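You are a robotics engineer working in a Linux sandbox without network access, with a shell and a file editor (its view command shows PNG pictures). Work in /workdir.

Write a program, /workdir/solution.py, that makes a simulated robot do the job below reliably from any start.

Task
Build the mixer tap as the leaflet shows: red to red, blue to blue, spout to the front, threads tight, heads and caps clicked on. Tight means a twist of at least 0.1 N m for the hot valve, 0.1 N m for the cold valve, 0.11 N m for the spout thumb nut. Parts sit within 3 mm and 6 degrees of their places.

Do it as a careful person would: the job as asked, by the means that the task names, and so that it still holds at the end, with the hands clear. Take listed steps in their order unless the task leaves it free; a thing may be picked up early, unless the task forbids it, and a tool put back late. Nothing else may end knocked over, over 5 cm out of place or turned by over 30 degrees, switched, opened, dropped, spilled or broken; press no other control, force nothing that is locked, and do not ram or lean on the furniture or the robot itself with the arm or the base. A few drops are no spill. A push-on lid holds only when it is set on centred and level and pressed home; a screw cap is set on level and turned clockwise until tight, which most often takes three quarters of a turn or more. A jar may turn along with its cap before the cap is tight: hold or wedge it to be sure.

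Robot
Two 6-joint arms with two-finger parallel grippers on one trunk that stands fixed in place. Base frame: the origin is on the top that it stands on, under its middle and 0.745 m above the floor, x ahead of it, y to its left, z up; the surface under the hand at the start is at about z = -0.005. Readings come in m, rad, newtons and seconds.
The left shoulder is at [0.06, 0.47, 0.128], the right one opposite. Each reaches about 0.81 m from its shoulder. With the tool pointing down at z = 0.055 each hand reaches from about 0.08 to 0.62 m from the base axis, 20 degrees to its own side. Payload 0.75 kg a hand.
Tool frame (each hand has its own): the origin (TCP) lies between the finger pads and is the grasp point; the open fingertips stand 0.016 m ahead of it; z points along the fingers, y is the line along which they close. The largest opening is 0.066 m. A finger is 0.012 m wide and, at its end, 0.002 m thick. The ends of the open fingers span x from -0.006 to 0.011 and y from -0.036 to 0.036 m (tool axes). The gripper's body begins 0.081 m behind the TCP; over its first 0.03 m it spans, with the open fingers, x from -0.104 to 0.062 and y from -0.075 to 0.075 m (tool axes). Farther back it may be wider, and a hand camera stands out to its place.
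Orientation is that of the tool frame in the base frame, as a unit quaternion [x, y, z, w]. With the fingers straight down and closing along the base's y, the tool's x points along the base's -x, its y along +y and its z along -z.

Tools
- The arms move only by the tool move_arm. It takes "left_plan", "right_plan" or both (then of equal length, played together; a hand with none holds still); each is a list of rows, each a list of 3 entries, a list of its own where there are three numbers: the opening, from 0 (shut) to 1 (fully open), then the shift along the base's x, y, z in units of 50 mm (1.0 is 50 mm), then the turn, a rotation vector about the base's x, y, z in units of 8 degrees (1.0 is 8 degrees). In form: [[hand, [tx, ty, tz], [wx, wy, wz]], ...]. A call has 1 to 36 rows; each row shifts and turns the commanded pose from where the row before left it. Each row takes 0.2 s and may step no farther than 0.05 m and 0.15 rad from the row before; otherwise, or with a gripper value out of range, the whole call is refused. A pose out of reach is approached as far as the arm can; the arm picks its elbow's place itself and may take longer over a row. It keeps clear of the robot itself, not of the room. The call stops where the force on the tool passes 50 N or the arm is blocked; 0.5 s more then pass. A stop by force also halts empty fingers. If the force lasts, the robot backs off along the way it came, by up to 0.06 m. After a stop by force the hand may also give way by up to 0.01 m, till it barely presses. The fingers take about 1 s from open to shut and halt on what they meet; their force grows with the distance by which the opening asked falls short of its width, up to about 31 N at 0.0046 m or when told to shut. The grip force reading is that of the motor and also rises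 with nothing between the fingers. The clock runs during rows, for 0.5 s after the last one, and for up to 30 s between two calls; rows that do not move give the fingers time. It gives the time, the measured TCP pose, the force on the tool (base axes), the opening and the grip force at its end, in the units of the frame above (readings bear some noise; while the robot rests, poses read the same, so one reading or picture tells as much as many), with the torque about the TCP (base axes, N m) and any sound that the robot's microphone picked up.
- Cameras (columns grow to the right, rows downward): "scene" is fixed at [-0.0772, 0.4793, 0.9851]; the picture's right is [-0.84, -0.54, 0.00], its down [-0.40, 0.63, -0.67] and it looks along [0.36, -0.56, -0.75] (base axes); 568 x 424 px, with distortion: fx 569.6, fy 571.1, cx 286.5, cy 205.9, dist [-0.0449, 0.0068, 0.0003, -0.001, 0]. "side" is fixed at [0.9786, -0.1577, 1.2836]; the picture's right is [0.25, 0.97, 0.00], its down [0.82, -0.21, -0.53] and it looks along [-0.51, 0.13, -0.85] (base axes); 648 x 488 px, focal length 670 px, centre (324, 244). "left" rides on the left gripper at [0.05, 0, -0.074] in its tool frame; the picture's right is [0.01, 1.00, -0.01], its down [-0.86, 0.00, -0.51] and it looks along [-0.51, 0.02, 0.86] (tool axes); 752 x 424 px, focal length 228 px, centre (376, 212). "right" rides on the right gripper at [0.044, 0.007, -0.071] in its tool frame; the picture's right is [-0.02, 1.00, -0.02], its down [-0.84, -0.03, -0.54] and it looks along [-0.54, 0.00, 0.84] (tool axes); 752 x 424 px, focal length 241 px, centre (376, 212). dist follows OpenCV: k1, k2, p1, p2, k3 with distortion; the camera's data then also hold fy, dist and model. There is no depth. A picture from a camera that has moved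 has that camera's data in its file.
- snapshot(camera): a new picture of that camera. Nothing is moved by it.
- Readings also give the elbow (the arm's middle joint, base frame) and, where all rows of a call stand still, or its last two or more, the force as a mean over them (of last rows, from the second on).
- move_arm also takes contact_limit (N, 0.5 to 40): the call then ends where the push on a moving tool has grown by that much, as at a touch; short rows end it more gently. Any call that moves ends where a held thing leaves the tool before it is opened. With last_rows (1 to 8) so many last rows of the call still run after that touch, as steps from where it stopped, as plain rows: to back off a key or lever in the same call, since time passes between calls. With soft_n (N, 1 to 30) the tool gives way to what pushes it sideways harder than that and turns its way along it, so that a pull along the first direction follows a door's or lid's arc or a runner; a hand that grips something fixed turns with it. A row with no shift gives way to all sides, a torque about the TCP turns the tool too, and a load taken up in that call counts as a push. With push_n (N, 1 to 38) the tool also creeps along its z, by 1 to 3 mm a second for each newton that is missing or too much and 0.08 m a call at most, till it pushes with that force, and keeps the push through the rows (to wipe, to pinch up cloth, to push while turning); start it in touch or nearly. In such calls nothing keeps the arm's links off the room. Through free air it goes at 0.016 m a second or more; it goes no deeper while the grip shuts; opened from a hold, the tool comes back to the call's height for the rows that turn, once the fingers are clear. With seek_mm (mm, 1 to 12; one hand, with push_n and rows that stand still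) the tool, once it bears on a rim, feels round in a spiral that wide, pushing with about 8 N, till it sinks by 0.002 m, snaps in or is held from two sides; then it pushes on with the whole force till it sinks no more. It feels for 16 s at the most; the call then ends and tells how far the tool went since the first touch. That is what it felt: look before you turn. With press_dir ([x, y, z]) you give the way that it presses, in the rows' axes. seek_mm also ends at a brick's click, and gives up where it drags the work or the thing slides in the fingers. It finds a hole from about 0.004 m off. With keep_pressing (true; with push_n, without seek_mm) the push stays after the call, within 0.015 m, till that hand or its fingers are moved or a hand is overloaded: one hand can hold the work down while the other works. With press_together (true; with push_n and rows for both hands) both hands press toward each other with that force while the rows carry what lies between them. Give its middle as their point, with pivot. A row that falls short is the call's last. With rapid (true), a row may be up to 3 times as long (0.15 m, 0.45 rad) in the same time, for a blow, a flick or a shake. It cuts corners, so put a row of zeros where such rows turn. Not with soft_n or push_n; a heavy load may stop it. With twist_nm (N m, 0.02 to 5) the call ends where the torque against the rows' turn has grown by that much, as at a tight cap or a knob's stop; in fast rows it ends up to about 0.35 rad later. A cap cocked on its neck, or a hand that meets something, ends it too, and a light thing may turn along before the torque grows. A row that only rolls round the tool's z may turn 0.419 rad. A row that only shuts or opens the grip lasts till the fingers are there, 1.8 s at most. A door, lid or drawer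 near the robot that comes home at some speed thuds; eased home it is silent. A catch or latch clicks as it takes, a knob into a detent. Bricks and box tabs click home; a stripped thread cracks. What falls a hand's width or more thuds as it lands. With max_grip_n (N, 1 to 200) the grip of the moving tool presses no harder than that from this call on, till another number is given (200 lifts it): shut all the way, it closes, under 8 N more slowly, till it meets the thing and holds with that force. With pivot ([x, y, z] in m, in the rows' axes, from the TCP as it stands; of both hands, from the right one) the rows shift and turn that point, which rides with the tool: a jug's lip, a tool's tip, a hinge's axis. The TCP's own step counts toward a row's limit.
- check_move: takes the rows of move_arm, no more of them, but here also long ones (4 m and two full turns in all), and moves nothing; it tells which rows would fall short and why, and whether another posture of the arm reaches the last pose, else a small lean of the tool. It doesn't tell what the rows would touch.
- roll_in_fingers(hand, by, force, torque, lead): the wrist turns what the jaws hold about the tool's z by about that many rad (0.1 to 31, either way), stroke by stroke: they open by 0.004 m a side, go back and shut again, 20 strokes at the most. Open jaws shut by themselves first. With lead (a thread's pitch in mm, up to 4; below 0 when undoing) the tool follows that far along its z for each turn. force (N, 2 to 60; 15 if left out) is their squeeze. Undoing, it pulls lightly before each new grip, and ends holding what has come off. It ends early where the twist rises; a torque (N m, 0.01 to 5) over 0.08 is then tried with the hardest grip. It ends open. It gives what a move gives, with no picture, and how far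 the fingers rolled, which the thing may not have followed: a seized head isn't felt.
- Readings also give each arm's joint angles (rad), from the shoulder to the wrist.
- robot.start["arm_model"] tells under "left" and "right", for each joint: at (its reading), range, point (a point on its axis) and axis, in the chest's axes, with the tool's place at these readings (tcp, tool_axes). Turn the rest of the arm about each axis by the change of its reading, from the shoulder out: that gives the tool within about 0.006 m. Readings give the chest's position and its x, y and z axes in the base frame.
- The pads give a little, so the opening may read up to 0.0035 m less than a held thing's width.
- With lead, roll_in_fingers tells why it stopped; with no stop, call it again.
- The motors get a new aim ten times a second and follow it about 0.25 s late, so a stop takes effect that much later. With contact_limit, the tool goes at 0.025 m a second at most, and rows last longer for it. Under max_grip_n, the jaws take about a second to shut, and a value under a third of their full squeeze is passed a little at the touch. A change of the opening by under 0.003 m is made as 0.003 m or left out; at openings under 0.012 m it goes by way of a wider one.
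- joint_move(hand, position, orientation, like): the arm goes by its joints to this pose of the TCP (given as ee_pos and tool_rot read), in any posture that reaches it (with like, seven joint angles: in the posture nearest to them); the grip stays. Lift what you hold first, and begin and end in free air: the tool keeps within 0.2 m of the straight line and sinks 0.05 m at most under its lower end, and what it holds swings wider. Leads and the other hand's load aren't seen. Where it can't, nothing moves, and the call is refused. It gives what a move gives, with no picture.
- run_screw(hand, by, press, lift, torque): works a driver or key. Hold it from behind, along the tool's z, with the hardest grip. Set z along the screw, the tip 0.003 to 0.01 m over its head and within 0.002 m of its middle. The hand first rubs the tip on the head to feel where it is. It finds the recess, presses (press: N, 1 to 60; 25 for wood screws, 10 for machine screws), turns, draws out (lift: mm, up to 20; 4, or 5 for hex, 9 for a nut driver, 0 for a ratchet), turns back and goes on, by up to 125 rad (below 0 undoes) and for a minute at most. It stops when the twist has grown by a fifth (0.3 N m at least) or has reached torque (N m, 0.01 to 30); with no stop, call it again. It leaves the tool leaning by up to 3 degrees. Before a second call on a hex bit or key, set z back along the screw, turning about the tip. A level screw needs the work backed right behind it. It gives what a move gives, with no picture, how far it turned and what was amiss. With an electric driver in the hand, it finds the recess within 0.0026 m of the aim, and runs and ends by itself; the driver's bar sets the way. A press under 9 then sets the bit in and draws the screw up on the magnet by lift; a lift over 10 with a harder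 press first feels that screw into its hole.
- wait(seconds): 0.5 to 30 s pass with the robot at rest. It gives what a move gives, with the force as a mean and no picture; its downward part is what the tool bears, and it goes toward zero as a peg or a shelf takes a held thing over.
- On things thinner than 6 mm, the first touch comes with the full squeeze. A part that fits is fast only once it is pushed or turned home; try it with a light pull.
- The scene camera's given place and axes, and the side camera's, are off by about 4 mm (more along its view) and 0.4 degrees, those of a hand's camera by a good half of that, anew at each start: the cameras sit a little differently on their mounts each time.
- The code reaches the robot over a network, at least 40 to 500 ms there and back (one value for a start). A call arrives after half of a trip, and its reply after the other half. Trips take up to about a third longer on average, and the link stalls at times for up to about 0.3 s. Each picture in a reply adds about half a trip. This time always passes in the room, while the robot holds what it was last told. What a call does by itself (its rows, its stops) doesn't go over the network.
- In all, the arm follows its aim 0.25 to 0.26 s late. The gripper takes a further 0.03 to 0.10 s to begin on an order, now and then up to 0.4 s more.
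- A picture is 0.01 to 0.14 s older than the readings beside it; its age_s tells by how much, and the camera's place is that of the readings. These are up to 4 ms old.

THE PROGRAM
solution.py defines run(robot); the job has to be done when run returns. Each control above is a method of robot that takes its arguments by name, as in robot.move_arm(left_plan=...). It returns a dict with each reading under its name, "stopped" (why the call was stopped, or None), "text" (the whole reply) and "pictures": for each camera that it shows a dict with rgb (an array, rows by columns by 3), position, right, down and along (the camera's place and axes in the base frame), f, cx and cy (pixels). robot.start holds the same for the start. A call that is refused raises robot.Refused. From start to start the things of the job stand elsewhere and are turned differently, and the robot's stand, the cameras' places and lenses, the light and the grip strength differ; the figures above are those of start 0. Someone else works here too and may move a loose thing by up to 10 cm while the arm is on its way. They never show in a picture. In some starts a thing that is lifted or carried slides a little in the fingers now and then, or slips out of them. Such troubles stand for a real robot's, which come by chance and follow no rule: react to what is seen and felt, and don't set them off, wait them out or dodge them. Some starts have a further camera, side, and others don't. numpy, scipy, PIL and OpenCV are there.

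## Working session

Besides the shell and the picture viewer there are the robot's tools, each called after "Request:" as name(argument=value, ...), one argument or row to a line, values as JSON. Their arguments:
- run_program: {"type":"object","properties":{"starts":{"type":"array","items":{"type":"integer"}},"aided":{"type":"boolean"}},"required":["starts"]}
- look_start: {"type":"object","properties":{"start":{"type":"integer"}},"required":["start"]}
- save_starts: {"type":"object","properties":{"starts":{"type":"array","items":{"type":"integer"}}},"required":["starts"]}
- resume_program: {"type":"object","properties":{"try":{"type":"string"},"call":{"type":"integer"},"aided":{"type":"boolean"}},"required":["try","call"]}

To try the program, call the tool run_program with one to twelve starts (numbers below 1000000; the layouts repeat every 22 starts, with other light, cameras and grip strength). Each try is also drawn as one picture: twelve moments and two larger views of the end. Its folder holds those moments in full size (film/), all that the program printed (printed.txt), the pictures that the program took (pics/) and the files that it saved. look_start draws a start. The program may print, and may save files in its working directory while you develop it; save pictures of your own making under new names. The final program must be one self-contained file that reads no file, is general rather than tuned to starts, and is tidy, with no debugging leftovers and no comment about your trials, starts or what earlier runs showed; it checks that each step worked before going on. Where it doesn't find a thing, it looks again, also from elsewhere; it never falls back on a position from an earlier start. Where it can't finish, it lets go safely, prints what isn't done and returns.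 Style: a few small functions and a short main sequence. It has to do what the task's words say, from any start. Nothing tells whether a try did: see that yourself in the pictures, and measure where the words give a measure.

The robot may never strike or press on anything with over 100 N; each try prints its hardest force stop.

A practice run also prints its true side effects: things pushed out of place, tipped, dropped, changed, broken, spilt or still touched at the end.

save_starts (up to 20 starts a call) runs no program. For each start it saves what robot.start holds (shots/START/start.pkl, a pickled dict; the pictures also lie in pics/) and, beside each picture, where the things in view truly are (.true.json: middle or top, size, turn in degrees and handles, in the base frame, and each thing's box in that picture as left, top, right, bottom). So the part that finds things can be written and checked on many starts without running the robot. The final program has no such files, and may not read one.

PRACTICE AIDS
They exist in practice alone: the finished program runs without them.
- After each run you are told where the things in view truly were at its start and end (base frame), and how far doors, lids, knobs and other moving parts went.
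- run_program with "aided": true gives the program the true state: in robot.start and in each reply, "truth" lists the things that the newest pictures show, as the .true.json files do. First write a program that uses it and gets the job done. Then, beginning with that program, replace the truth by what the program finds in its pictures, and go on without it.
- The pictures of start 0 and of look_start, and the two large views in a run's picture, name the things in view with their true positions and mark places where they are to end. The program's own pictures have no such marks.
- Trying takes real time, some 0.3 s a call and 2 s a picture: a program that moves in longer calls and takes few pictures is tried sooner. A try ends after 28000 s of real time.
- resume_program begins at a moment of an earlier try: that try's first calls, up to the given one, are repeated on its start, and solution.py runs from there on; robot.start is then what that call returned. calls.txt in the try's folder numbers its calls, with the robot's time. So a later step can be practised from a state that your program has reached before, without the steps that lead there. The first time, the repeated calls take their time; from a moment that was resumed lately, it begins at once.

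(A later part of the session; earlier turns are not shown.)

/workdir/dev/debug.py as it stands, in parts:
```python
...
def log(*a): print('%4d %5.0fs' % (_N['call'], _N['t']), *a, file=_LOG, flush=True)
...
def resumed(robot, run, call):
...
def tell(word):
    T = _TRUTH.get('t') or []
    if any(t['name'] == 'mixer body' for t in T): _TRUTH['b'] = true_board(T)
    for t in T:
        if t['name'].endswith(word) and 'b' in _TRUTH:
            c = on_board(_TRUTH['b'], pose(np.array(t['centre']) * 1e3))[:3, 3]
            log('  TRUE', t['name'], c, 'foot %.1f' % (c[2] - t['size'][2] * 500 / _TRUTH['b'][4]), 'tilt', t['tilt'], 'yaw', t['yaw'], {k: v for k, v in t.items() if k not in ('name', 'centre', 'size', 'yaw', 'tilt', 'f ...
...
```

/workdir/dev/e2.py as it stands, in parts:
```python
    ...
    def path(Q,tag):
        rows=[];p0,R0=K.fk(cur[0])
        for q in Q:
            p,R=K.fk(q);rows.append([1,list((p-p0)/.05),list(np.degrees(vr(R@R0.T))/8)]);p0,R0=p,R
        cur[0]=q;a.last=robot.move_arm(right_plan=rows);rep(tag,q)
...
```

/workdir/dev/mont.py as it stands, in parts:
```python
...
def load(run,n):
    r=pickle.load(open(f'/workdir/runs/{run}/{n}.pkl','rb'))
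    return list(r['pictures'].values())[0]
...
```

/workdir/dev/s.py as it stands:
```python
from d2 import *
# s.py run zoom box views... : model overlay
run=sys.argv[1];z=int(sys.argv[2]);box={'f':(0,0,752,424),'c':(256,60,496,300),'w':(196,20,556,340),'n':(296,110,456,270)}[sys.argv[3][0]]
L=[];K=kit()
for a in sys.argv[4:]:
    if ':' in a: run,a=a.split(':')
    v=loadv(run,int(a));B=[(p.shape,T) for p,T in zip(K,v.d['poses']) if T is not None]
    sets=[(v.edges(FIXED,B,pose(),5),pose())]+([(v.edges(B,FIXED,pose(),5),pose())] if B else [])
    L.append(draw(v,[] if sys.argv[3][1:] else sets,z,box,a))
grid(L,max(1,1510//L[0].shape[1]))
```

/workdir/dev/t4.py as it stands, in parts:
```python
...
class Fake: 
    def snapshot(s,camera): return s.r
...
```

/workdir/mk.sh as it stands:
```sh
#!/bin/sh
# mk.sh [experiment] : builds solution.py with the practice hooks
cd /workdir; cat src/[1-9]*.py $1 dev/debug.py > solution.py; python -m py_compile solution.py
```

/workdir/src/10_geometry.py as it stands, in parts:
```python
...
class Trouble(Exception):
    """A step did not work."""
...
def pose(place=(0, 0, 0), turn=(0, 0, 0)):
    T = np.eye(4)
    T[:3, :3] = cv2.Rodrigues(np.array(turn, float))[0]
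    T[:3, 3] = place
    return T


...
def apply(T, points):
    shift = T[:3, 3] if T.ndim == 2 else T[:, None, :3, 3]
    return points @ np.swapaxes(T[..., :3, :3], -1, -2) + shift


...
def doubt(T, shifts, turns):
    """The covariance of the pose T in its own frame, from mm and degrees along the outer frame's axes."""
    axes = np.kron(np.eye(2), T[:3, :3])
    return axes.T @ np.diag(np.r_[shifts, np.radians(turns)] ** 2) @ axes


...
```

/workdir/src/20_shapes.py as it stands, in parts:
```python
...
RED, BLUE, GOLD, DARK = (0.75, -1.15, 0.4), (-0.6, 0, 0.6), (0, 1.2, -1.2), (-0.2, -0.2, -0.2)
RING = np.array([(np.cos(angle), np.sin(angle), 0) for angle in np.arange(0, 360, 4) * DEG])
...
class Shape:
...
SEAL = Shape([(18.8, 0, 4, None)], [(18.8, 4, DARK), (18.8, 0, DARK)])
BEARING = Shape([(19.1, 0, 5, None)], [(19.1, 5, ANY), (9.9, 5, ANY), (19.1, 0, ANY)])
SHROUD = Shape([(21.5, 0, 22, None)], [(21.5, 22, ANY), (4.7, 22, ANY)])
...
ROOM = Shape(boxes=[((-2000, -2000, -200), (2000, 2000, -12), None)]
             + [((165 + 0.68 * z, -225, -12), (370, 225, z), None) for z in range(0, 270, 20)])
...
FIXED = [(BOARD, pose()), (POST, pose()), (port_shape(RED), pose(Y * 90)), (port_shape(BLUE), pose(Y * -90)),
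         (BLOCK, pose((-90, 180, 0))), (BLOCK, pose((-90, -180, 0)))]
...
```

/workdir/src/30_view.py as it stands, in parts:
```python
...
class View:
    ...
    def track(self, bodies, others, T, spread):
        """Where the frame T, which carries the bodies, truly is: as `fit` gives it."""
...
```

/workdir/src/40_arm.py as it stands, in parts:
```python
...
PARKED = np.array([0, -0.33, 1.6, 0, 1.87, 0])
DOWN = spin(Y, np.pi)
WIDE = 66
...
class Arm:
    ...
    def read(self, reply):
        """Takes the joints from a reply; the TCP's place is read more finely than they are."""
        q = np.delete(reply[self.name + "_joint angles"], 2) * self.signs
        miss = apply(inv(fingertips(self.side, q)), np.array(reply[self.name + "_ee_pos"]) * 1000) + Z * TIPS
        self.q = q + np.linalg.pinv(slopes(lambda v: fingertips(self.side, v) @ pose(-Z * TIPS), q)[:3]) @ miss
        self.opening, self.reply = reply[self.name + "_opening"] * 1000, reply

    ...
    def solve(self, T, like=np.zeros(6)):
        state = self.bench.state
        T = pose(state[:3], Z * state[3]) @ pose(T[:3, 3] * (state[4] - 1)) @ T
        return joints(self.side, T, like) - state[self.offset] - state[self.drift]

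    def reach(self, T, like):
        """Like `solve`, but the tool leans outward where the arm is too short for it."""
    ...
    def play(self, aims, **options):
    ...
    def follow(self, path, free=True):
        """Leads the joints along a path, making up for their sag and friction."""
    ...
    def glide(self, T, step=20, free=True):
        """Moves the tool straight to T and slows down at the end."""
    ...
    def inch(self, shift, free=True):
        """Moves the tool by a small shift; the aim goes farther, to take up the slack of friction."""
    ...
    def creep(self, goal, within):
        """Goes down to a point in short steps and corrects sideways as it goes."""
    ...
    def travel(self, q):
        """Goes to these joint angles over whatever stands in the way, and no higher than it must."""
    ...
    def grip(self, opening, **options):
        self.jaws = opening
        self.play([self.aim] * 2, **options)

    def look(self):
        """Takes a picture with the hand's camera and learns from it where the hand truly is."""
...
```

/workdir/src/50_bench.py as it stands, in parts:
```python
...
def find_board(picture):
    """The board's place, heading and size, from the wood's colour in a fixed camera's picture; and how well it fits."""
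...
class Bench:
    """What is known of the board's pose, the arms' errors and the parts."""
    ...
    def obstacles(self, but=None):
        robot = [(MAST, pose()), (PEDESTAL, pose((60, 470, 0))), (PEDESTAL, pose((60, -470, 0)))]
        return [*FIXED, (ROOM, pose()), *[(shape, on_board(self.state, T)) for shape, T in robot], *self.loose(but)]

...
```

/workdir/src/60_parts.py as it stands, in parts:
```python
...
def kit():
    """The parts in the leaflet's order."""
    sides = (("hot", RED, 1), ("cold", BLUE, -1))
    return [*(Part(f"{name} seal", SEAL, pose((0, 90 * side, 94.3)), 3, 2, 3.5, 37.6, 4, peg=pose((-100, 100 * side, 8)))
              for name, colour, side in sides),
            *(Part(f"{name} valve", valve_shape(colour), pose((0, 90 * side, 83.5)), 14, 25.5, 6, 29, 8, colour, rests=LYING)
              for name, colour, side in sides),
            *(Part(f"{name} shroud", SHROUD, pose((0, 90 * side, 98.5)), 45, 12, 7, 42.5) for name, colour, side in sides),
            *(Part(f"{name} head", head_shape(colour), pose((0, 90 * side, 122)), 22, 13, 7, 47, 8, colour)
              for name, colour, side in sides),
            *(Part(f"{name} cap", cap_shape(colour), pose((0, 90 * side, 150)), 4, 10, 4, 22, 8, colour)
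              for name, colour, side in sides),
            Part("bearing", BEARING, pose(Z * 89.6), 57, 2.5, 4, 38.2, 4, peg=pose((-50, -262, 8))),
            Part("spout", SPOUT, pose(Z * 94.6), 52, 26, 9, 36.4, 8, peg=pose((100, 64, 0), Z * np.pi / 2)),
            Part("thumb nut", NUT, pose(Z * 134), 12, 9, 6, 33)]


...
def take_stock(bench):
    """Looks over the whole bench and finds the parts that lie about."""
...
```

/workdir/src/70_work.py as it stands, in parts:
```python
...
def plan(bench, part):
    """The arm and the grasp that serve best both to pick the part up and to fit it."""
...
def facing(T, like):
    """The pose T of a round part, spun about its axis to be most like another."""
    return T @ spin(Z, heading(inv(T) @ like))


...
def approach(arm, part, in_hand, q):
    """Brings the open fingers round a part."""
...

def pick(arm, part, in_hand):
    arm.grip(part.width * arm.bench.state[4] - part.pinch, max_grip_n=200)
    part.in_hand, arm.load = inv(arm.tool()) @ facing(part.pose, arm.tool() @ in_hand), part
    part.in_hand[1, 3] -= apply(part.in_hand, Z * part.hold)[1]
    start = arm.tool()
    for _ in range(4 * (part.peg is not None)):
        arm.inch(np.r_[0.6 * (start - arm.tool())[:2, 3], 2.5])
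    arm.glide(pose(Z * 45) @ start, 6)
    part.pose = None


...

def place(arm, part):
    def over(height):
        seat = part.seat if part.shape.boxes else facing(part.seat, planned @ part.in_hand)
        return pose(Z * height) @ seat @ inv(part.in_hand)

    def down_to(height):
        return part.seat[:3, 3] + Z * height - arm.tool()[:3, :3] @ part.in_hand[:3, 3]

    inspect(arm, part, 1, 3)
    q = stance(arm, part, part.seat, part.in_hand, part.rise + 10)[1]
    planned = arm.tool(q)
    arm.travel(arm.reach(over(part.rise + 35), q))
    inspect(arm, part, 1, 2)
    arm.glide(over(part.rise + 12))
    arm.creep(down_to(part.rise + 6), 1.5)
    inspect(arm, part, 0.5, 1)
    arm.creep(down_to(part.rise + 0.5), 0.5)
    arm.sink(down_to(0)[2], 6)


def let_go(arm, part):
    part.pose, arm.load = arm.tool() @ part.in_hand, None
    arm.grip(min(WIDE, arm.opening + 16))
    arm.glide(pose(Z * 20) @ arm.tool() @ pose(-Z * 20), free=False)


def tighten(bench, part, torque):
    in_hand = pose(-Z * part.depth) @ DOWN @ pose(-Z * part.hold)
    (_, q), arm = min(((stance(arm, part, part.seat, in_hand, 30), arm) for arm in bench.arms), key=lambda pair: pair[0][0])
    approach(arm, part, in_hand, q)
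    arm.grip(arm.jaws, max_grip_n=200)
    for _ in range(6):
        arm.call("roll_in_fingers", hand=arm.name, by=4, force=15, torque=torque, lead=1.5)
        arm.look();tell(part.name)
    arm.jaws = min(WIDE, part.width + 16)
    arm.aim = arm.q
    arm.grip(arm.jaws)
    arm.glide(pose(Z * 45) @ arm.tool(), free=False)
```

```bash
cd /workdir && python - <<'E'
s=open('src/20_shapes.py').read()
s=s.replace("""BEARING = Shape""","""OVAL = RING[::3] * (18.8, 8.7, 0)
SQUASHED = Shape(lines=[(a + Z * 4, b + Z * 4, a, DARK) for a, b in zip(OVAL, np.roll(OVAL, 1, 0))])
PEG = Shape([(17, 0, 8, None), (13.1, 8, 15, None)])
BEARING = Shape""")
open('src/20_shapes.py','w').write(s)
s=open('src/50_bench.py').read()
s=s.replace("""        return [*FIXED, (ROOM, pose()), *[""","""        pegs = [(PEG, part.peg * (1, 1, 1, 1) @ pose(-Z * part.peg[2, 3])) for part in self.parts if part.peg is not None and part is not but]
        return [*FIXED, (ROOM, pose()), *pegs, *[""")
open('src/50_bench.py','w').write(s)
s=open('src/70_work.py').read()
a=s.index("def pick("); b=s.index("def place(")
s=s[:a]+'''def work_loose(arm, start):
    """Lifts a seal until it squashes onto the top of its peg, then steps the fingers off the peg."""
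    size = arm.bench.state[4]
    for _ in range(20):
        arm.grip(0, max_grip_n=15)
        if arm.opening < 22 * size:
            break
        if arm.opening < 30 * size:
            arm.grip(29 * size)
        arm.inch(np.r_[0.6 * (start - arm.tool())[:2, 3], 1.2])


def pick(arm, part, in_hand):
    start = arm.tool()
    if part.shape is SEAL:
        work_loose(arm, start)
        part.pose = pose(Z * (arm.tool() - part.pose)[2, 3]) @ part.pose
    else:
        arm.grip(part.width * arm.bench.state[4] - part.pinch, max_grip_n=200)
    part.in_hand, arm.load = inv(arm.tool()) @ facing(part.pose, arm.tool() @ in_hand), part
    part.in_hand[1, 3] -= apply(part.in_hand, Z * part.hold)[1]
    start = arm.tool()
    for _ in range(4 * (part.peg is not None and part.shape is not SEAL)):
        arm.inch(np.r_[0.6 * (start - arm.tool())[:2, 3], 2.5])
    arm.glide(pose(Z * 45) @ start, 6)
    part.pose = None


def inspect(arm, part, shift, turn):
    """Looks how the part sits in the fingers."""
    view, tool = arm.look(), arm.tool()
    T = tool @ part.in_hand @ pose(Z * part.hold)
    found, _, quality = view.track([(SQUASHED if part.shape is SEAL else part.shape, tool @ part.in_hand)], [], T,
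                                   doubt(part.in_hand, (shift, 0.4, shift), (turn / 2, turn, turn / 2)))
    if quality < 0.3:
        raise Trouble("it left the fingers")
    part.in_hand = inv(tool) @ found @ pose(-Z * part.hold)


'''+s[b:]
a=s.index("def tighten(")
s=s[:a]
open('src/70_work.py','w').write(s)
s=open('src/60_parts.py').read()
s=s.replace("94.3)), 3, 2, 3.5, 37.6","94.3)), 3, 2, 3, 37.6")
open('src/60_parts.py','w').write(s)
E
cat > dev/x3.py <<'E'
def do(bench,part):
    try:
        _, arm, in_hand, q = plan(bench, part)
        approach(arm, part, in_hand, q); pick(arm, part, in_hand)
        place(arm, part); arm.look(); tell(part.name.split()[-1])
        let_go(arm, part); arm.look(); tell(part.name.split()[-1])
    except Trouble as e:
        log('TROUBLE', e); tell(part.name.split()[-1]); arm.grip(WIDE); arm.load = None
    return arm
def screw(arm,part,forces):
    q=arm.solve(part.seat@pose(Z*25)@DOWN,PARKED);q[5]=-2.2;T=arm.tool(q)
    arm.jaws=46
    arm.travel(arm.reach(pose(Z*45)@T,q)); arm.look()
    E5=np.eye(6)[5]
    for force in forces:
        arm.glide(pose(Z*7)@T); arm.look(); arm.creep(T[:3,3],1.5)
        arm.grip(0,max_grip_n=force);L=[]
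        for k in range(14):
            arm.play([arm.aim+E5*.1*j for j in (1,2,3)])
            L.append('%.0f %.2f %.1f'%((arm.aim-arm.q)[5]*1e3,arm.reply[arm.name+'_ft_torque'][2],arm.opening))
        log('ROLL',' | '.join(L))
        arm.look();tell(part.name)
        arm.grip(46); arm.follow(np.linspace(arm.q,arm.solve(pose(Z*20)@T,q),12)[1:])
def run(robot):
    bench = Bench(robot, kit())
    bench.state[:5] = find_board(robot.start['pictures']['scene'])[1]
    take_stock(bench)
    do(bench,bench.parts[0]);do(bench,bench.parts[1])
    part=bench.parts[3];arm=do(bench,part)
    screw(arm,part,[8]*6)
    for k in (5,7,9,10): do(bench,bench.parts[k])
E
./mk.sh dev/x3.py
```

```text
(no output)
```

Request:
run_program(
  starts=[3,4],
  aided=true,
)

```text
start 3: the program ran to its end; ended at 641 s after 435 calls; force stops 0; side effects: none; picture: runs/025_start3/film.png
truly, at the start (base frame, m): valve seal middle [0.244, 0.022, 0.019], turned -88.0 degrees; valve shroud middle [0.316, 0.125, 0.019], turned -26.0 degrees; valve seal middle [0.223, -0.168, 0.019], turned 69.0 degrees; valve shroud middle [0.296, -0.271, 0.019], turned 9.0 degrees; spout bearing middle [0.254, -0.328, 0.019], turned -81.0 degrees; swivel spout middle [0.424, -0.099, 0.038], turned -6.0 degrees; hot valve middle [0.207, 0.101, 0.013], turned 88.0 degrees; hot tap head middle [0.407, -0.255, 0.024], turned -116.0 degrees; hot index cap middle [0.237, -0.058, 0.016], turned -166.0 degrees; cold valve middle [0.448, -0.357, 0.01], turned -14.0 degrees; cold tap head middle [0.438, 0.055, 0.024], turned -123.0 degrees; cold index cap middle [0.225, -0.124, 0.016], turned 28.0 degrees; spout thumb nut middle [0.259, -0.398, 0.006], turned -123.0 degrees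; mixer body middle [0.329, -0.084, 0.081], turned -96.0 degrees; mixer tap board middle [0.329, -0.084, 0.019], turned -96.0 degrees; mixer tap leaflet middle [0.594, -0.141, 0.13], turned -97.0 degrees
truly, at the end (base frame, m): valve seal middle [0.34, 0.002, 0.103], turned -90.0 degrees; valve shroud middle [0.251, -0.211, 0.019], turned 92.0 degrees; valve seal middle [0.376, -0.2, 0.011], turned 122.0 degrees; valve shroud middle [0.3, -0.279, 0.019], turned 8.0 degrees; spout bearing middle [0.333, -0.085, 0.097], turned -51.0 degrees; swivel spout middle [0.429, -0.099, 0.038], turned -5.0 degrees; hot valve middle [0.207, 0.1, 0.013], turned 85.0 degrees; hot tap head middle [0.414, -0.255, 0.024], turned -115.0 degrees; hot index cap middle [0.241, -0.06, 0.016], turned -165.0 degrees; cold valve middle [0.204, -0.135, 0.021], turned -157.0 degrees; cold tap head middle [0.377, -0.301, 0.032], turned 0.0 degrees; cold index cap middle [0.06, -0.097, 0.005], turned 114.0 degrees; spout thumb nut middle [0.259, -0.398, 0.006], turned -123.0 degrees; mixer body middle [0.333, -0.086, 0.081], turned -95.0 degrees; mixer tap board middle [0.333, -0.085, 0.019], turned -96.0 degrees; mixer tap leaflet middle [0.594, -0.141, 0.13], turned -97.0 degrees

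start 4: the program ran to its end; ended at 710 s after 472 calls; force stops 0; side effects: none; picture: runs/025_start4/film.png
truly, at the start (base frame, m): valve seal middle [0.216, 0.036, 0.013], turned -85.0 degrees; valve shroud middle [0.289, 0.111, 0.014], turned 132.0 degrees; valve seal middle [0.229, -0.158, 0.013], turned 80.0 degrees; valve shroud middle [0.316, -0.254, 0.014], turned 98.0 degrees; spout bearing middle [0.289, -0.312, 0.013], turned 84.0 degrees; swivel spout middle [0.417, -0.053, 0.033], turned 4.0 degrees; hot valve middle [0.18, 0.172, 0.015], turned 146.0 degrees; hot tap head middle [0.375, 0.126, 0.019], turned -84.0 degrees; hot index cap middle [0.222, -0.081, 0.011], turned 12.0 degrees; cold valve middle [0.403, -0.375, 0.004], turned -77.0 degrees; cold tap head middle [0.419, -0.202, 0.019], turned 12.0 degrees; cold index cap middle [0.214, -0.029, 0.011], turned -88.0 degrees; spout thumb nut middle [0.291, -0.388, 0.0], turned -151.0 degrees; mixer body middle [0.32, -0.055, 0.076], turned -86.0 degrees
truly, at the end (base frame, m): valve seal middle [0.275, 0.0, 0.019], turned -100.0 degrees; valve shroud middle [0.326, -0.147, 0.129], turned 3.0 degrees; valve seal middle [0.235, -0.159, 0.036], turned 49.0 degrees; valve shroud middle [0.323, -0.254, 0.014], turned 98.0 degrees; spout bearing middle [0.325, -0.054, 0.092], turned 111.0 degrees; swivel spout middle [0.423, -0.052, 0.033], turned 4.0 degrees; hot valve middle [0.184, 0.172, 0.015], turned 147.0 degrees; hot tap head middle [0.38, 0.127, 0.019], turned -84.0 degrees; hot index cap middle [0.228, -0.081, 0.011], turned 13.0 degrees; cold valve middle [0.332, -0.142, 0.113], turned -76.0 degrees; cold tap head middle [0.135, -0.215, 0.007],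 turned 165.0 degrees; cold index cap middle [0.216, -0.206, 0.011], turned 146.0 degrees; spout thumb nut middle [0.291, -0.388, 0.0], turned -151.0 degrees; mixer body middle [0.325, -0.055, 0.076], turned -86.0 degrees; mixer tap board middle [0.325, -0.054, 0.014], turned -86.0 degrees; mixer tap leaflet middle [0.588, 0.012, 0.124], turned -87.0 degrees
```

```bash
cd /workdir && for R in runs/025_*; do echo $R; grep -E "PLAN|TRUE|ROLL|CRASH|TROUBLE|REFU|sink|sound|click" $R/log.txt | grep -vE "foot (-?[0-9]|-[0-9][0-9])\.. " | cut -c1-4,12-260 | sed 's/array//; s/  */ /g'; done
```

```text
runs/025_start3
 32 PLAN hot seal [-100.0 100.0 8.0 lean 0.0 to 0] cost 0.8 left hand [-2.5 0.0 1.0 lean 0.0 to 180] q [-1.2 0.6 1.4 0.1 1.2 -0.3] 1.9s
 75 sink 0.0 0.0 5.0 | -0.1 -0.1 5.0 | -0.1 -0.1 4.9 | -1.3 1.5 5.2
 76 TRUE valve seal [ -0.1 91.3 100.2] foot 98.2 tilt 3 yaw -88.0 {}
 79 TRUE valve seal [-2.3 92.1 98.2] foot 96.1 tilt 9 yaw -88.0 {}
 79 PLAN cold seal [-100.0 -100.0 8.0 lean 0.0 to 0] cost 0.9 right hand [-2.5 0.0 1.0 lean 0.0 to 180] q [1. 0.2 2.1 0. 0.9 0.3] 1.6s
 122 sink 0.0 0.0 3.7 | 0.0 0.1 3.7 | -0.1 -0.0 3.3 | -0.0 -0.1 3.4
 123 TRUE valve seal [-1.3 92.2 98.2] foot 96.1 tilt 9 yaw -88.0 {}
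 123 TRUE valve seal [ 1. -89.1 100.2] foot 98.2 tilt 1 yaw 62.0 {}
 126 TRUE valve seal [-2.3 92.1 98.2] foot 96.1 tilt 9 yaw -88.0 {}
 126 TRUE valve seal [ 8.9 -94.6 96.1] foot 94.0 tilt 26 yaw 61.0 {}
 126 PLAN cold valve [159.7 -241.2 8.6 lean 104.9 to -97] cost 7.2 right hand [22.6 0.0 1.6 lean 80.0 to 180] q [ 0. 0.4 1.7 0.6 1.2 -1.6] 1.3s
 155 sink 0.0 0.0 17.4 | -0.7 0.8 16.4 | -0.9 1.0 16.2 | -0.9 1.0 16.2
 156 TRUE cold valve [ -1.2 -88.3 131.6] foot 101.3 tilt 1 yaw 53.0 {}
 183 ROLL 9 0.07 0.0 | 9 0.06 0.0 | 4 0.11 0.0 | 3 0.09 0.0 | 5 0.13 0.0 | 3 0.12 0.0 | 1 0.04 0.0 | 6 0.11 0.0 | 11 0.13 0.0 | 6 0.14 0.0 | 6 0.06 0.0 | 11 0.09 0.0 | 5 0.09 0.0 | 10 0.08 0.0
 206 ROLL 6 0.10 0.0 | 11 0.12 0.0 | 15 0.12 0.0 | 11 0.10 0.0 | 9 0.11 0.0 | 5 0.12 0.0 | 7 0.07 0.0 | 8 0.10 0.0 | 5 0.11 0.0 | 6 0.09 0.0 | 6 0.11 0.0 | 9 0.10 0.0 | 9 0.08 0.0 | 9 0.08 0.0
 229 ROLL 6 0.09 0.0 | 6 0.13 0.0 | 7 0.07 0.0 | 5 0.10 0.0 | 5 0.07 0.0 | 8 0.10 0.0 | 6 0.14 0.0 | 4 0.07 0.0 | -1 0.08 0.0 | 9 0.14 0.0 | 7 0.09 0.0 | 5 0.11 0.0 | 5 0.12 0.0 | 10 0.07 0.0
 253 ROLL -1 0.05 0.0 | 1 0.09 0.0 | -5 0.11 0.0 | 2 0.13 0.0 | 5 0.12 0.0 | 0 0.07 0.0 | 3 0.09 0.0 | 6 0.14 0.0 | 10 0.11 0.0 | -1 0.09 0.0 | 4 0.07 0.0 | 7 0.14 0.0 | 9 0.12 0.0 | 4 0.08 0.0
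 276 ROLL 4 0.07 0.0 | 2 0.09 0.0 | 5 0.14 0.0 | 5 0.11 0.0 | 1 0.11 0.0 | 3 0.14 0.0 | 4 0.09 0.0 | 6 0.10 0.0 | 4 0.08 0.0 | 6 0.09 0.0 | 5 0.12 0.0 | 10 0.09 0.0 | 10 0.12 0.0 | 8 0.14 0.0
 300 ROLL 1 0.09 0.0 | 3 0.10 0.0 | 1 0.13 0.0 | 0 0.11 0.0 | -1 0.11 0.0 | -5 0.11 0.0 | 2 0.12 0.0 | 1 0.08 0.0 | 5 0.12 0.0 | 3 0.13 0.0 | -3 0.11 0.0 | 6 0.09 0.0 | 6 0.12 0.0 | 7 0.08 0.0
 303 PLAN cold shroud [-38.2 215.2 -0.3 lean 0.3 to 155] cost 2.1 right hand [3.5 0.0 -3.4 lean 30.0 to 180] q [ 1.3 0.9 0.8 -0.4 1.1 -2.2] 1.6s
 342 sink 0.0 0.0 45.6 | -0.3 -0.2 40.9 | -0.2 -0.6 32.8 | 0.0 -0.4 28.6 | 0.1 -0.5 23.4 | -0.4 -0.8 18.5 | -0.5 -1.5 12.4 | -0.6 -1.3 6.1 | 0.0 -0.8 0.8 | -0.3 -1.0 -1.3
 343 TRUE valve shroud [ 0.1 -91.3 109.6] foot 98.7 tilt 2 yaw -175.0 {}
 346 PLAN cold head [97.2 156.3 -0.3 lean 0.5 to 142] cost 3.0 right hand [-6.9 0.0 -5.2 lean 20.0 to 0] q [ 1. 1. 0.7 -0.1 1.2 0.2] 1.4s
 374 sink 0.0 0.0 22.1 | -1.0 -0.1 17.7 | -1.9 -0.9 12.9 | -1.4 0.3 7.8 | -0.8 0.5 3.1 | -1.1 0.3 -0.5
 375 TRUE cold tap head [ -2. -90.5 137.8] foot 121.6 tilt 0 yaw -123.0 {}
 378 PLAN cold cap [-103.6 -53.7 1.0 lean 0.4 to 114] cost 1.5 right hand [-0.8 0.0 -5.8 lean 10.0 to 180] q [ 1.1 0.4 1.8 -0.1 1.2 -0.6] 1.7s
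 392 TROUBLE it left the fingers
 393 PLAN bearing [-50.0 -262.0 8.0 lean 0.0 to 0] cost 0.9 right hand [-2.5 0.0 1.5 lean 0.0 to 180] q [ 0.6 -0.1 2.4 0. 0.9 0.1] 1.4s
 431 sink 0.0 0.0 57.3 | -0.1 -0.3 51.5 | 0.2 0.0 46.9 | 0.3 0.5 41.0 | 0.5 0.4 35.7 | 0.1 0.2 29.3 | 0.1 0.2 24.4 | 0.0 0.4 20.4 | 0.2 0.4 16.7 | -0.1 0.3 10.5 | -0.4 -0.2 5.0 | -0.2 -0.2 0.3
 432 TRUE spout bearing [-0.9 -1.1 94. ] foot 91.4 tilt 0 yaw -50.0 {}
 435 TRUE spout bearing [-0.1 1. 91.9] foot 89.3 tilt 0 yaw -51.0 {}
runs/025_start4
 30 PLAN hot seal [-100.0 100.0 8.0 lean 0.0 to 0] cost 0.8 left hand [-2.5 0.0 1.0 lean 0.0 to 180] q [-1.2 0.5 1.5 -0.1 1.1 0.3] 2.1s
 72 sink 0.0 0.0 4.9 | -0.0 -0.1 5.0 | 0.0 -0.1 4.9 | 0.0 -0.1 4.9
 73 TRUE valve seal [ 1.1 89.4 99.8] foot 97.8 tilt 0 yaw -56.0 {}
 76 TRUE valve seal [-4.1 73.3 90.6] foot 88.5 tilt 63 yaw -16.0 {}
 76 PLAN cold seal [-100.0 -100.0 8.0 lean 0.0 to 0] cost 0.8 right hand [-2.5 0.0 1.0 lean 0.0 to 180] q [1. 0.2 2. 0.1 0.9 0.2] 1.7s
 108 TROUBLE it left the fingers
 108 TRUE valve seal [-4.1 73.3 90.6] foot 88.5 tilt 63 yaw -16.0 {}
 108 TRUE valve seal [-101.5 -99.8 77.3] foot 75.2 tilt 94 yaw 44.0 {}
 109 PLAN cold valve [35.4 -338.6 9.1 lean 106.1 to 8] cost 5.1 right hand [-26.5 0.0 -2.7 lean 70.0 to 0] q [0.2 0.6 1.5 0.1 1.6 0. ] 1.2s
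 125 REFUSED joint_move it found no way there; nothing moved
 148 sink 0.0 0.0 12.6 | 0.2 0.8 9.4 | 0.5 1.2 9.4 | -0.5 -0.0 5.3
 149 TRUE cold valve [ -0.1 -89.4 118.3] foot 88.5 tilt 0 yaw -26.0 {}
 152 TRUE cold valve [ -0.1 -89.4 118.3] foot 88.5 tilt 0 yaw -26.0 {}
 178 ROLL 6 0.13 28.6 | 6 0.13 28.6 | 6 0.11 28.6 | 4 0.11 28.6 | 6 0.11 28.6 | 11 0.14 28.6 | 7 0.04 28.6 | 12 0.16 28.6 | 5 0.09 28.6 | 13 0.15 28.6 | 8 0.10 28.6 | 4 0.08 28.6 | 11 0.12 28.6 | 4 0.09 28.6
 179 TRUE cold valve [ -1.2 -90.4 117.2] foot 87.5 tilt 0 yaw 95.0 {}
 201 ROLL 15 0.18 28.4 | 11 0.14 28.4 | 9 0.13 28.4 | 13 0.14 28.4 | 13 0.14 28.4 | 4 0.08 28.4 | 7 0.13 28.4 | 15 0.14 28.4 | 12 0.16 28.4 | 12 0.11 28.4 | 13 0.18 28.4 | 13 0.13 28.4 | 15 0.14 28.4 | 13 0.15 28.4
 202 TRUE cold valve [ -1.2 -90.4 116.2] foot 86.5 tilt 0 yaw -145.0 {}
 223 ROLL 2 0.14 28.4 | 6 0.17 28.4 | 0 0.11 28.4 | 4 0.16 28.4 | 5 0.10 28.4 | 5 0.09 28.4 | -1 0.08 28.4 | 5 0.07 28.4 | 10 0.14 28.4 | 9 0.14 28.4 | 4 0.12 28.3 | 2 0.11 28.3 | 5 0.08 28.3 | 9 0.17 28.3
 224 TRUE cold valve [ -0.2 -90.4 115.2] foot 85.5 tilt 0 yaw -24.0 {}
 245 ROLL 12 0.13 28.3 | 7 0.12 28.3 | 13 0.12 28.3 | 15 0.11 28.3 | 10 0.12 28.3 | 9 0.10 28.3 | 11 0.14 28.3 | 4 0.10 28.3 | 9 0.13 28.3 | 5 0.14 28.3 | 10 0.12 28.3 | 8 0.14 28.3 | 8 0.16 28.3 | 8 0.12 28.3
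 246 TRUE cold valve [ -0.2 -90.4 114.2] foot 84.4 tilt 0 yaw 96.0 {}
 268 ROLL 4 0.12 28.3 | 0 0.11 28.3 | 3 0.10 28.3 | 5 0.12 28.3 | 1 0.11 28.3 | 3 0.08 28.3 | -1 0.06 28.3 | 6 0.14 28.2 | 4 0.13 28.2 | 4 0.13 26.0 | 4 0.19 25.1 | 5 0.33 26.4 | 2 0.15 24.0 | 0 0.21 21.5
 269 TRUE cold valve [ -0.1 -89.4 113.1] foot 83.4 tilt 0 yaw -77.0 {}
 293 ROLL 10 0.29 25.7 | 4 0.24 27.7 | 4 0.06 24.2 | 11 0.17 22.3 | 4 0.16 12.7 | 5 0.08 0.0 | 12 0.21 0.0 | 8 0.24 0.0 | 10 0.16 0.0 | 10 0.15 0.0 | 8 0.22 0.0 | 14 0.23 0.0 | 14 0.35 0.0 | 19 0.32 0.0
 294 TRUE cold valve [ 0.9 -90.5 113.1] foot 83.4 tilt 0 yaw -76.0 {}
 296 PLAN cold shroud [-20.1 171.4 -0.1 lean 0.6 to 41] cost 2.1 right hand [3.5 0.0 -3.4 lean 30.0 to 180] q [ 1.3 1. 0.7 -0.5 1.3 -1.8] 1.5s
 326 sink 0.0 0.0 45.3 | 0.3 0.1 41.0 | -0.2 -0.4 34.2 | -0.3 -0.5 28.6 | -0.1 -0.6 26.3 | 0.0 -0.5 26.1 | -1.4 -2.2 27.7
 327 TRUE valve shroud [ -2.4 -93.4 137.8] foot 127.0 tilt 2 yaw 13.0 {}
 330 TRUE valve shroud [ -5.6 -95.2 129.5] foot 118.8 tilt 43 yaw 0.0 {}
 330 PLAN cold head [91.8 -158.8 -0.1 lean 0.3 to 65] cost 0.9 right hand [-0.2 0.0 -5.8 lean 10.0 to 180] q [ 0.6 0.6 1.4 0. 1.3 -0.2] 1.4s
 361 sink 0.0 0.0 29.5 | 1.4 1.1 26.3 | 2.2 2.4 25.6 | 2.1 2.3 25.6
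 362 TRUE cold tap head [ 3.1 -88.6 163.4] foot 147.5 tilt 0 yaw 13.0 {}
 365 PLAN cold cap [-106.5 33.5 0.7 lean 0.1 to -128] cost 44.5 left hand [3.9 0.0 -3.7 lean 40.0 to 180] q [-1.5 1. 0.8 0.5 1.7 1. ] 1.8s
 386 REFUSED joint_move it found no way there; nothing moved
 388 REFUSED joint_move it found no way there; nothing moved
 417 sink 0.0 0.0 6.7 | -0.6 -0.8 2.5 | -0.8 -1.0 2.2 | -0.9 -1.2 2.2 | -0.9 -1.2 2.2 | -0.4 0.4 7.0
 418 TRUE cold index cap [ -9.1 -85.7 162.4] foot 154.7 tilt 55 yaw 49.0 {}
 421 PLAN bearing [-50.0 -262.0 8.0 lean 0.0 to 0] cost 0.9 right hand [-2.5 0.0 1.5 lean 0.0 to 180] q [ 0.6 -0. 2.3 0.1 0.8 -0. ] 1.3s
 468 sink 0.0 0.0 55.3 | 0.2 0.2 51.0 | 0.1 0.4 47.2 | 0.6 1.2 41.1 | 0.1 1.1 35.5 | 0.2 1.4 30.1 | 0.1 1.4 24.5 | 0.0 1.5 18.9 | 0.1 1.5 14.7 | 0.0 1.2 11.3 | -0.0 1.1 6.3 | 0.2 1.4 3.6 | 0.2 1.4 0.4 | 0.2 1.4 0.3 | 0.2 1.4 0.4
 469 TRUE spout bearing [ 0. 0. 94.7] foot 92.1 tilt 1 yaw 116.0 {}
 472 TRUE spout bearing [ 0.1 1. 91.6] foot 89.0 tilt 0 yaw 111.0 {}
```

```bash
cd /workdir && cat > dev/x6.py <<'E'
def run(robot):
    for c in ('scene','side'):
        try: cv2.imwrite(c+'.png',robot.snapshot(camera=c)['pictures'][c]['rgb'][:,:,::-1])
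        except Exception as e: log(e)
E
./mk.sh dev/x6.py; cat > dev/bm.py <<'E'
import sys,pickle,glob,numpy as np
for run in sys.argv[1:]:
    last=None
    for f in sorted(glob.glob(f'/workdir/runs/{run}/v*.pkl')):
        d=pickle.load(open(f,'rb'));b=[t for t in d['truth'] or [] if t['name']=='mixer body']
        if b:
            c=np.array(b[0]['centre'])*1e3
            if last is None or abs(c-last).max()>1.1: print(run,f[-7:-4],c,b[0]['yaw']);last=c
E
python dev/bm.py 025_start3 025_start4; sed -n '/^ 14[0-9]/p;/^ 15[0-9]/p' runs/025_start3/log.txt | cut -c1-200
```

```text
025_start3 001 [329. -84.  81.] -96.0
025_start3 025 [333. -85.  81.] -96.0
025_start4 001 [320. -55.  76.] -86.0
025_start4 036 [319. -58.  76.] -86.0
025_start4 038 [325. -54.  76.] -86.0
 144   204s   look 26 right q 0.54 [-1.5 -3.8 -0.9 | -0.1 -0.6 0.2] tool [ -1.6 -88.2 144.9]
 144   204s   inspect [18.0 0.1 -3.5 lean 77.1 to -179] -> [18.0 0.2 -3.4 lean 76.6 to -179] q 0.65 open 30.1 at [-2.6 -87.8 126.7 lean 1.0 to 26]
 147   209s   creep 0.3 0.4 6.1 | 0.1 -0.3 3.1 | 0.0 -0.2 0.4
 148   209s   look 27 right q 0.58 [-0.5 -0.5 0.2 | -0.2 -0.0 -0.2] tool [ -0.  -90.8 122.7]
 148   209s   inspect [18.0 0.2 -3.4 lean 76.6 to -179] -> [17.8 0.2 -3.3 lean 76.5 to -179] q 0.62 open 30.1 at [-0.6 -90.3 104.6 lean 0.5 to 175]
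 152   214s   creep -0.6 -0.3 6.6 | 0.1 0.1 3.8 | 0.3 0.2 2.8 | 0.1 0.2 2.9 | 0.0 0.1 2.9
 155   218s   sink 0.0 0.0 17.4 | -0.7 0.8 16.4 | -0.9 1.0 16.2 | -0.9 1.0 16.2
 156   218s   look 28 right q 0.60 [-0.7 -0.2 -0.1 | -0.1 -0.1 -0.1] tool [ -0.9 -89.3 118.2]
 156   218s   TRUE hot valve [-151.   178.3    4.2] foot -26.0 tilt 91 yaw 85.0 {}
 156   218s   TRUE cold valve [ -1.2 -88.3 131.6] foot 101.3 tilt 1 yaw 53.0 {}
 157   220s   grip 45.8 {} -> 45.8 0.0 tool [ -3.3 -91.1 106.1] scale 0.958
 159   222s   look 29 right q 0.68 [-0.3 0.5 2.2 | 0.1 0.1 -0.4] tool [-22.1 -82.1 120.1]
 159   222s   TRUE hot valve [-151.   178.3    4.2] foot -26.0 tilt 91 yaw 85.0 {}
 159   222s   TRUE cold valve [-119.9  -47.2   20.9] foot -9.3 tilt 63 yaw 54.0 {}
```

Request:
resume_program(
  try="025_start3",
  call=155,
)

```text
start 3: the program ran to its end; ended at 219 s after 2 calls; force stops 0; side effects: mixer cold valve is still touched; picture: runs/026_start3/film.png
truly, at the start (base frame, m): valve seal middle [0.244, 0.022, 0.019], turned -88.0 degrees; valve shroud middle [0.316, 0.125, 0.019], turned -26.0 degrees; valve seal middle [0.223, -0.168, 0.019], turned 69.0 degrees; valve shroud middle [0.296, -0.271, 0.019], turned 9.0 degrees; spout bearing middle [0.254, -0.328, 0.019], turned -81.0 degrees; swivel spout middle [0.424, -0.099, 0.038], turned -6.0 degrees; hot valve middle [0.207, 0.101, 0.013], turned 88.0 degrees; hot tap head middle [0.407, -0.255, 0.024], turned -116.0 degrees; hot index cap middle [0.237, -0.058, 0.016], turned -166.0 degrees; cold valve middle [0.448, -0.357, 0.01], turned -14.0 degrees; cold tap head middle [0.438, 0.055, 0.024], turned -123.0 degrees; cold index cap middle [0.225, -0.124, 0.016], turned 28.0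 degrees; spout thumb nut middle [0.259, -0.398, 0.006], turned -123.0 degrees; mixer body middle [0.329, -0.084, 0.081], turned -96.0 degrees; mixer tap board middle [0.329, -0.084, 0.019], turned -96.0 degrees; mixer tap leaflet middle [0.594, -0.141, 0.13], turned -97.0 degrees
truly, at the end (base frame, m): valve seal middle [0.34, 0.003, 0.103], turned -90.0 degrees; valve shroud middle [0.317, 0.124, 0.019], turned -25.0 degrees; valve seal middle [0.334, -0.177, 0.104], turned 59.0 degrees; valve shroud middle [0.303, -0.272, 0.019], turned 10.0 degrees; spout bearing middle [0.262, -0.331, 0.019], turned -80.0 degrees; swivel spout middle [0.429, -0.099, 0.038], turned -5.0 degrees; hot valve middle [0.207, 0.1, 0.013], turned 85.0 degrees; hot tap head middle [0.415, -0.255, 0.024], turned -115.0 degrees; hot index cap middle [0.241, -0.06, 0.016], turned -165.0 degrees; cold valve middle [0.323, -0.169, 0.135], turned 53.0 degrees; cold tap head middle [0.441, 0.055, 0.024], turned -123.0 degrees; cold index cap middle [0.23, -0.127, 0.016], turned 29.0 degrees; spout thumb nut middle [0.259, -0.398, 0.006], turned -123.0 degrees; mixer body middle [0.333, -0.085, 0.081], turned -96.0 degrees; mixer tap board middle [0.334, -0.085, 0.019], turned -96.0 degrees; mixer tap leaflet middle [0.594, -0.141, 0.13], turned -97.0 degrees
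```

```bash
cd /workdir && ls runs/026_start3; sed -n '/^ 12[7-9]/p;/^ 13[0-9]/p' runs/025_start3/log.txt | cut -c1-200; python - <<'E'
import cv2,os,numpy as np
L=[cv2.imread('runs/026_start3/%s.png'%c) for c in('scene','side') if os.path.exists('runs/026_start3/%s.png'%c)]
L=[cv2.resize(a,(760,570),interpolation=cv2.INTER_CUBIC) for a in L]
cv2.imwrite('v/b.png',np.hstack(L))
E
cd dev; python s.py 025_start3 2 c 23 24 25 28 15 22
```

```text
calls.txt
ck.pkl
film
film.png
log.txt
moves.pkl
pics
printed.txt
scene.png
side.png
solution.py
start.pkl
 130   183s   look 23 right q 0.56 [-2.2 0.4 -1.5 | 0.2 0.0 -0.1] tool [ 160.1 -276.1   45.6]
 130   183s   sight [159.7 -241.2 8.6 lean 104.9 to -97] -> [155.8 -242.1 8.6 lean 106.4 to -97] q 0.64
 132   185s   look 24 right q 0.79 [1.8 -2.1 -0.4 | 0.2 0.1 0.2] tool [ 156.7 -261.1   20.1]
 132   185s   sight [155.8 -242.1 8.6 lean 106.4 to -97] -> [157.6 -240.7 9.3 lean 106.2 to -96] q 0.59
 136   191s   creep -0.6 0.6 8.7 | -1.4 0.2 5.8 | 0.1 1.1 5.7 | 2.0 1.9 5.9
 137   193s   grip 19.7 {'max_grip_n': 200} -> 30.1 30.1 tool [ 158.1 -257.6    3.8] scale 0.957
 139   195s   look 25 right q 0.54 [-1.8 1.1 -0.1 | -0.1 -0.3 -0.4] tool [ 153.1 -258.6   37.7]
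 139   195s   inspect [17.4 -0.0 -2.7 lean 79.2 to 180] -> [18.0 0.1 -3.5 lean 77.1 to -179] q 0.58 open 30.1 at [154.9 -241.0 42.6 lean 103.4 to -95]
```

View /workdir/v/b.png

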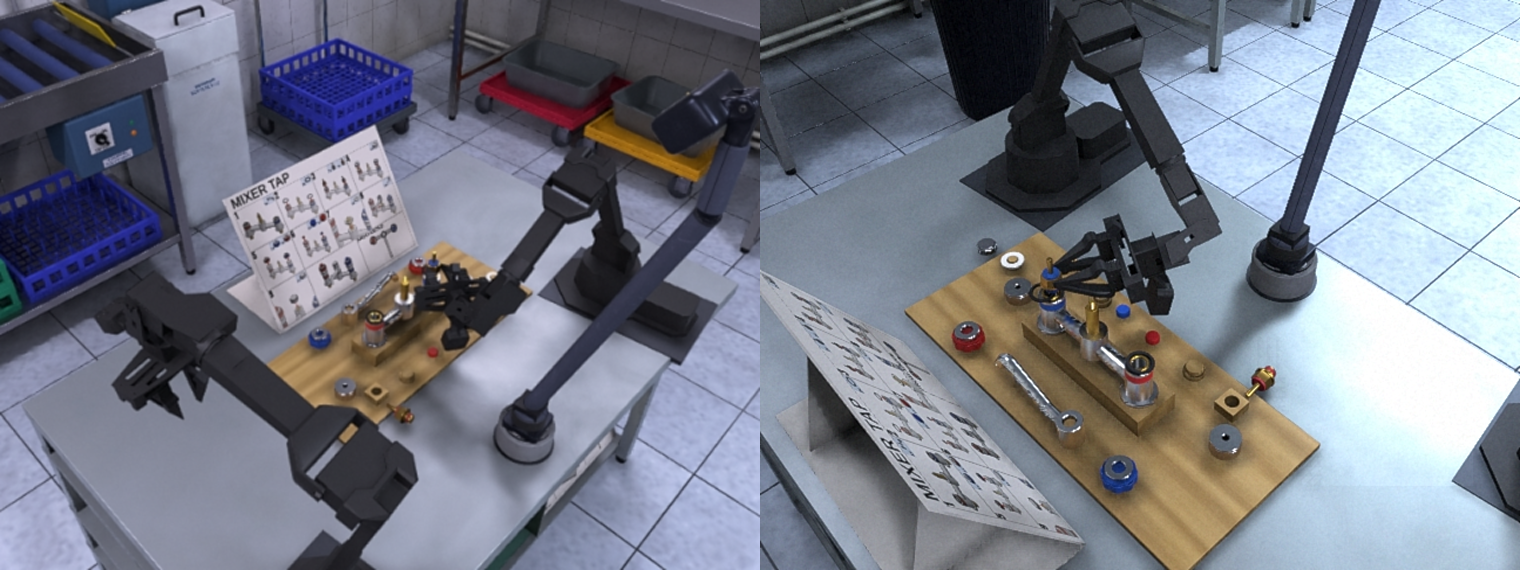

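View /workdir/v/a.png

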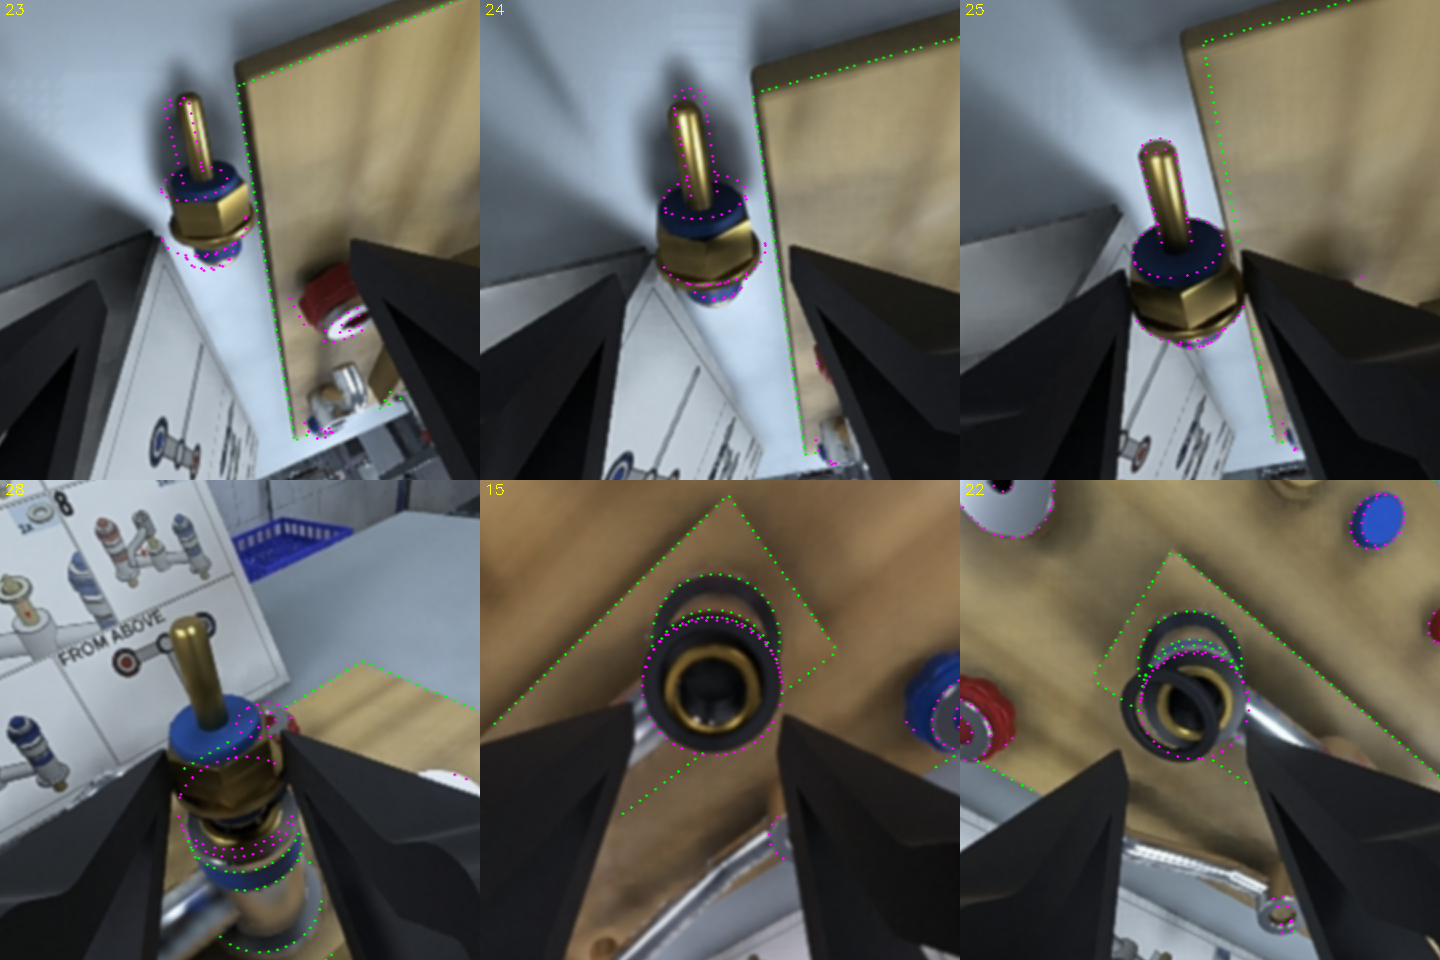

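```bash
cd /workdir && sed -n '/^  9[0-9]/p;/^ 10[0-8]/p' runs/025_start4/log.txt | grep -v look| cut -c1-150 | sed 's/  */ /g'; cat > dev/x5.py <<'E'
def run(robot):
    bench = resumed(robot,'025_start4',248); arm=bench.arms[1]; part=bench.parts[3]
    q=arm.solve(part.seat@pose(Z*21)@DOWN,PARKED);q[5]=-2.2;T=arm.tool(q);E5=np.eye(6)[5]
    arm.glide(pose(Z*7)@T); arm.look(); arm.creep(T[:3,3],1.)
    arm.grip(0,max_grip_n=200);L=[]
    for k in range(48):
        d=.1 if k<7 else .012
        arm.play([arm.aim+E5*d*j for j in (1,2,3)])
        L.append('%.2f %.0f %.2f %.1f'%(arm.q[5],(arm.aim-arm.q)[5]*1e3,arm.reply[arm.name+'_ft_torque'][2],arm.opening))
        if k%8==7: log('ROLL',' | '.join(L));L=[];arm.look();tell(part.name)
E
./mk.sh dev/x5.py
```

```text
 90 139s grip 0.0 {'max_grip_n': 15} -> 36.2 13.1 tool [-98.5 -98.5 5.8] scale 0.974
 92 142s grip 0.0 {'max_grip_n': 15} -> 36.2 12.7 tool [-98.7 -98.8 6.3] scale 0.974
 94 144s grip 0.0 {'max_grip_n': 15} -> 36.2 12.8 tool [-98.4 -98.1 8.1] scale 0.974
 96 147s grip 0.0 {'max_grip_n': 15} -> 36.2 12.7 tool [-98.4 -98.2 10. ] scale 0.974
 98 149s grip 0.0 {'max_grip_n': 15} -> 36.2 13.3 tool [-98.4 -98.4 10.6] scale 0.974
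 100 152s grip 0.0 {'max_grip_n': 15} -> 36.2 12.7 tool [-98.7 -98.9 10.9] scale 0.974
 101 153s ! move_arm stopped in row 3 (right hand): the held thing left the tool; the commanded pose is now the measured one ['stopped in row 3 (
 103 155s grip 0.0 {'max_grip_n': 15} -> 25.3 12.9 tool [-98.3 -98.3 11.8] scale 0.974
 104 156s grip 28.2 {} -> 28.3 0.1 tool [-98.3 -98.1 12.1] scale 0.974
 106 160s grip 0.0 {'max_grip_n': 15} -> 3.5 17.2 tool [-99. -97.4 15. ] scale 0.974
 108 163s inspect [-2.9 -0.0 -0.1 lean 2.0 to 180] -> [-2.9 -0.0 -0.1 lean 2.0 to 180] q 0.01 open 3.5 at [-100.6 -100.2 58.8 lean 0.5 to -172]
 108 163s TROUBLE it left the fingers
 108 163s TRUE valve seal [-4.1 73.3 90.6] foot 88.5 tilt 63 yaw -16.0 {}
 108 163s TRUE valve seal [-101.5 -99.8 77.3] foot 75.2 tilt 94 yaw 44.0 {}
```

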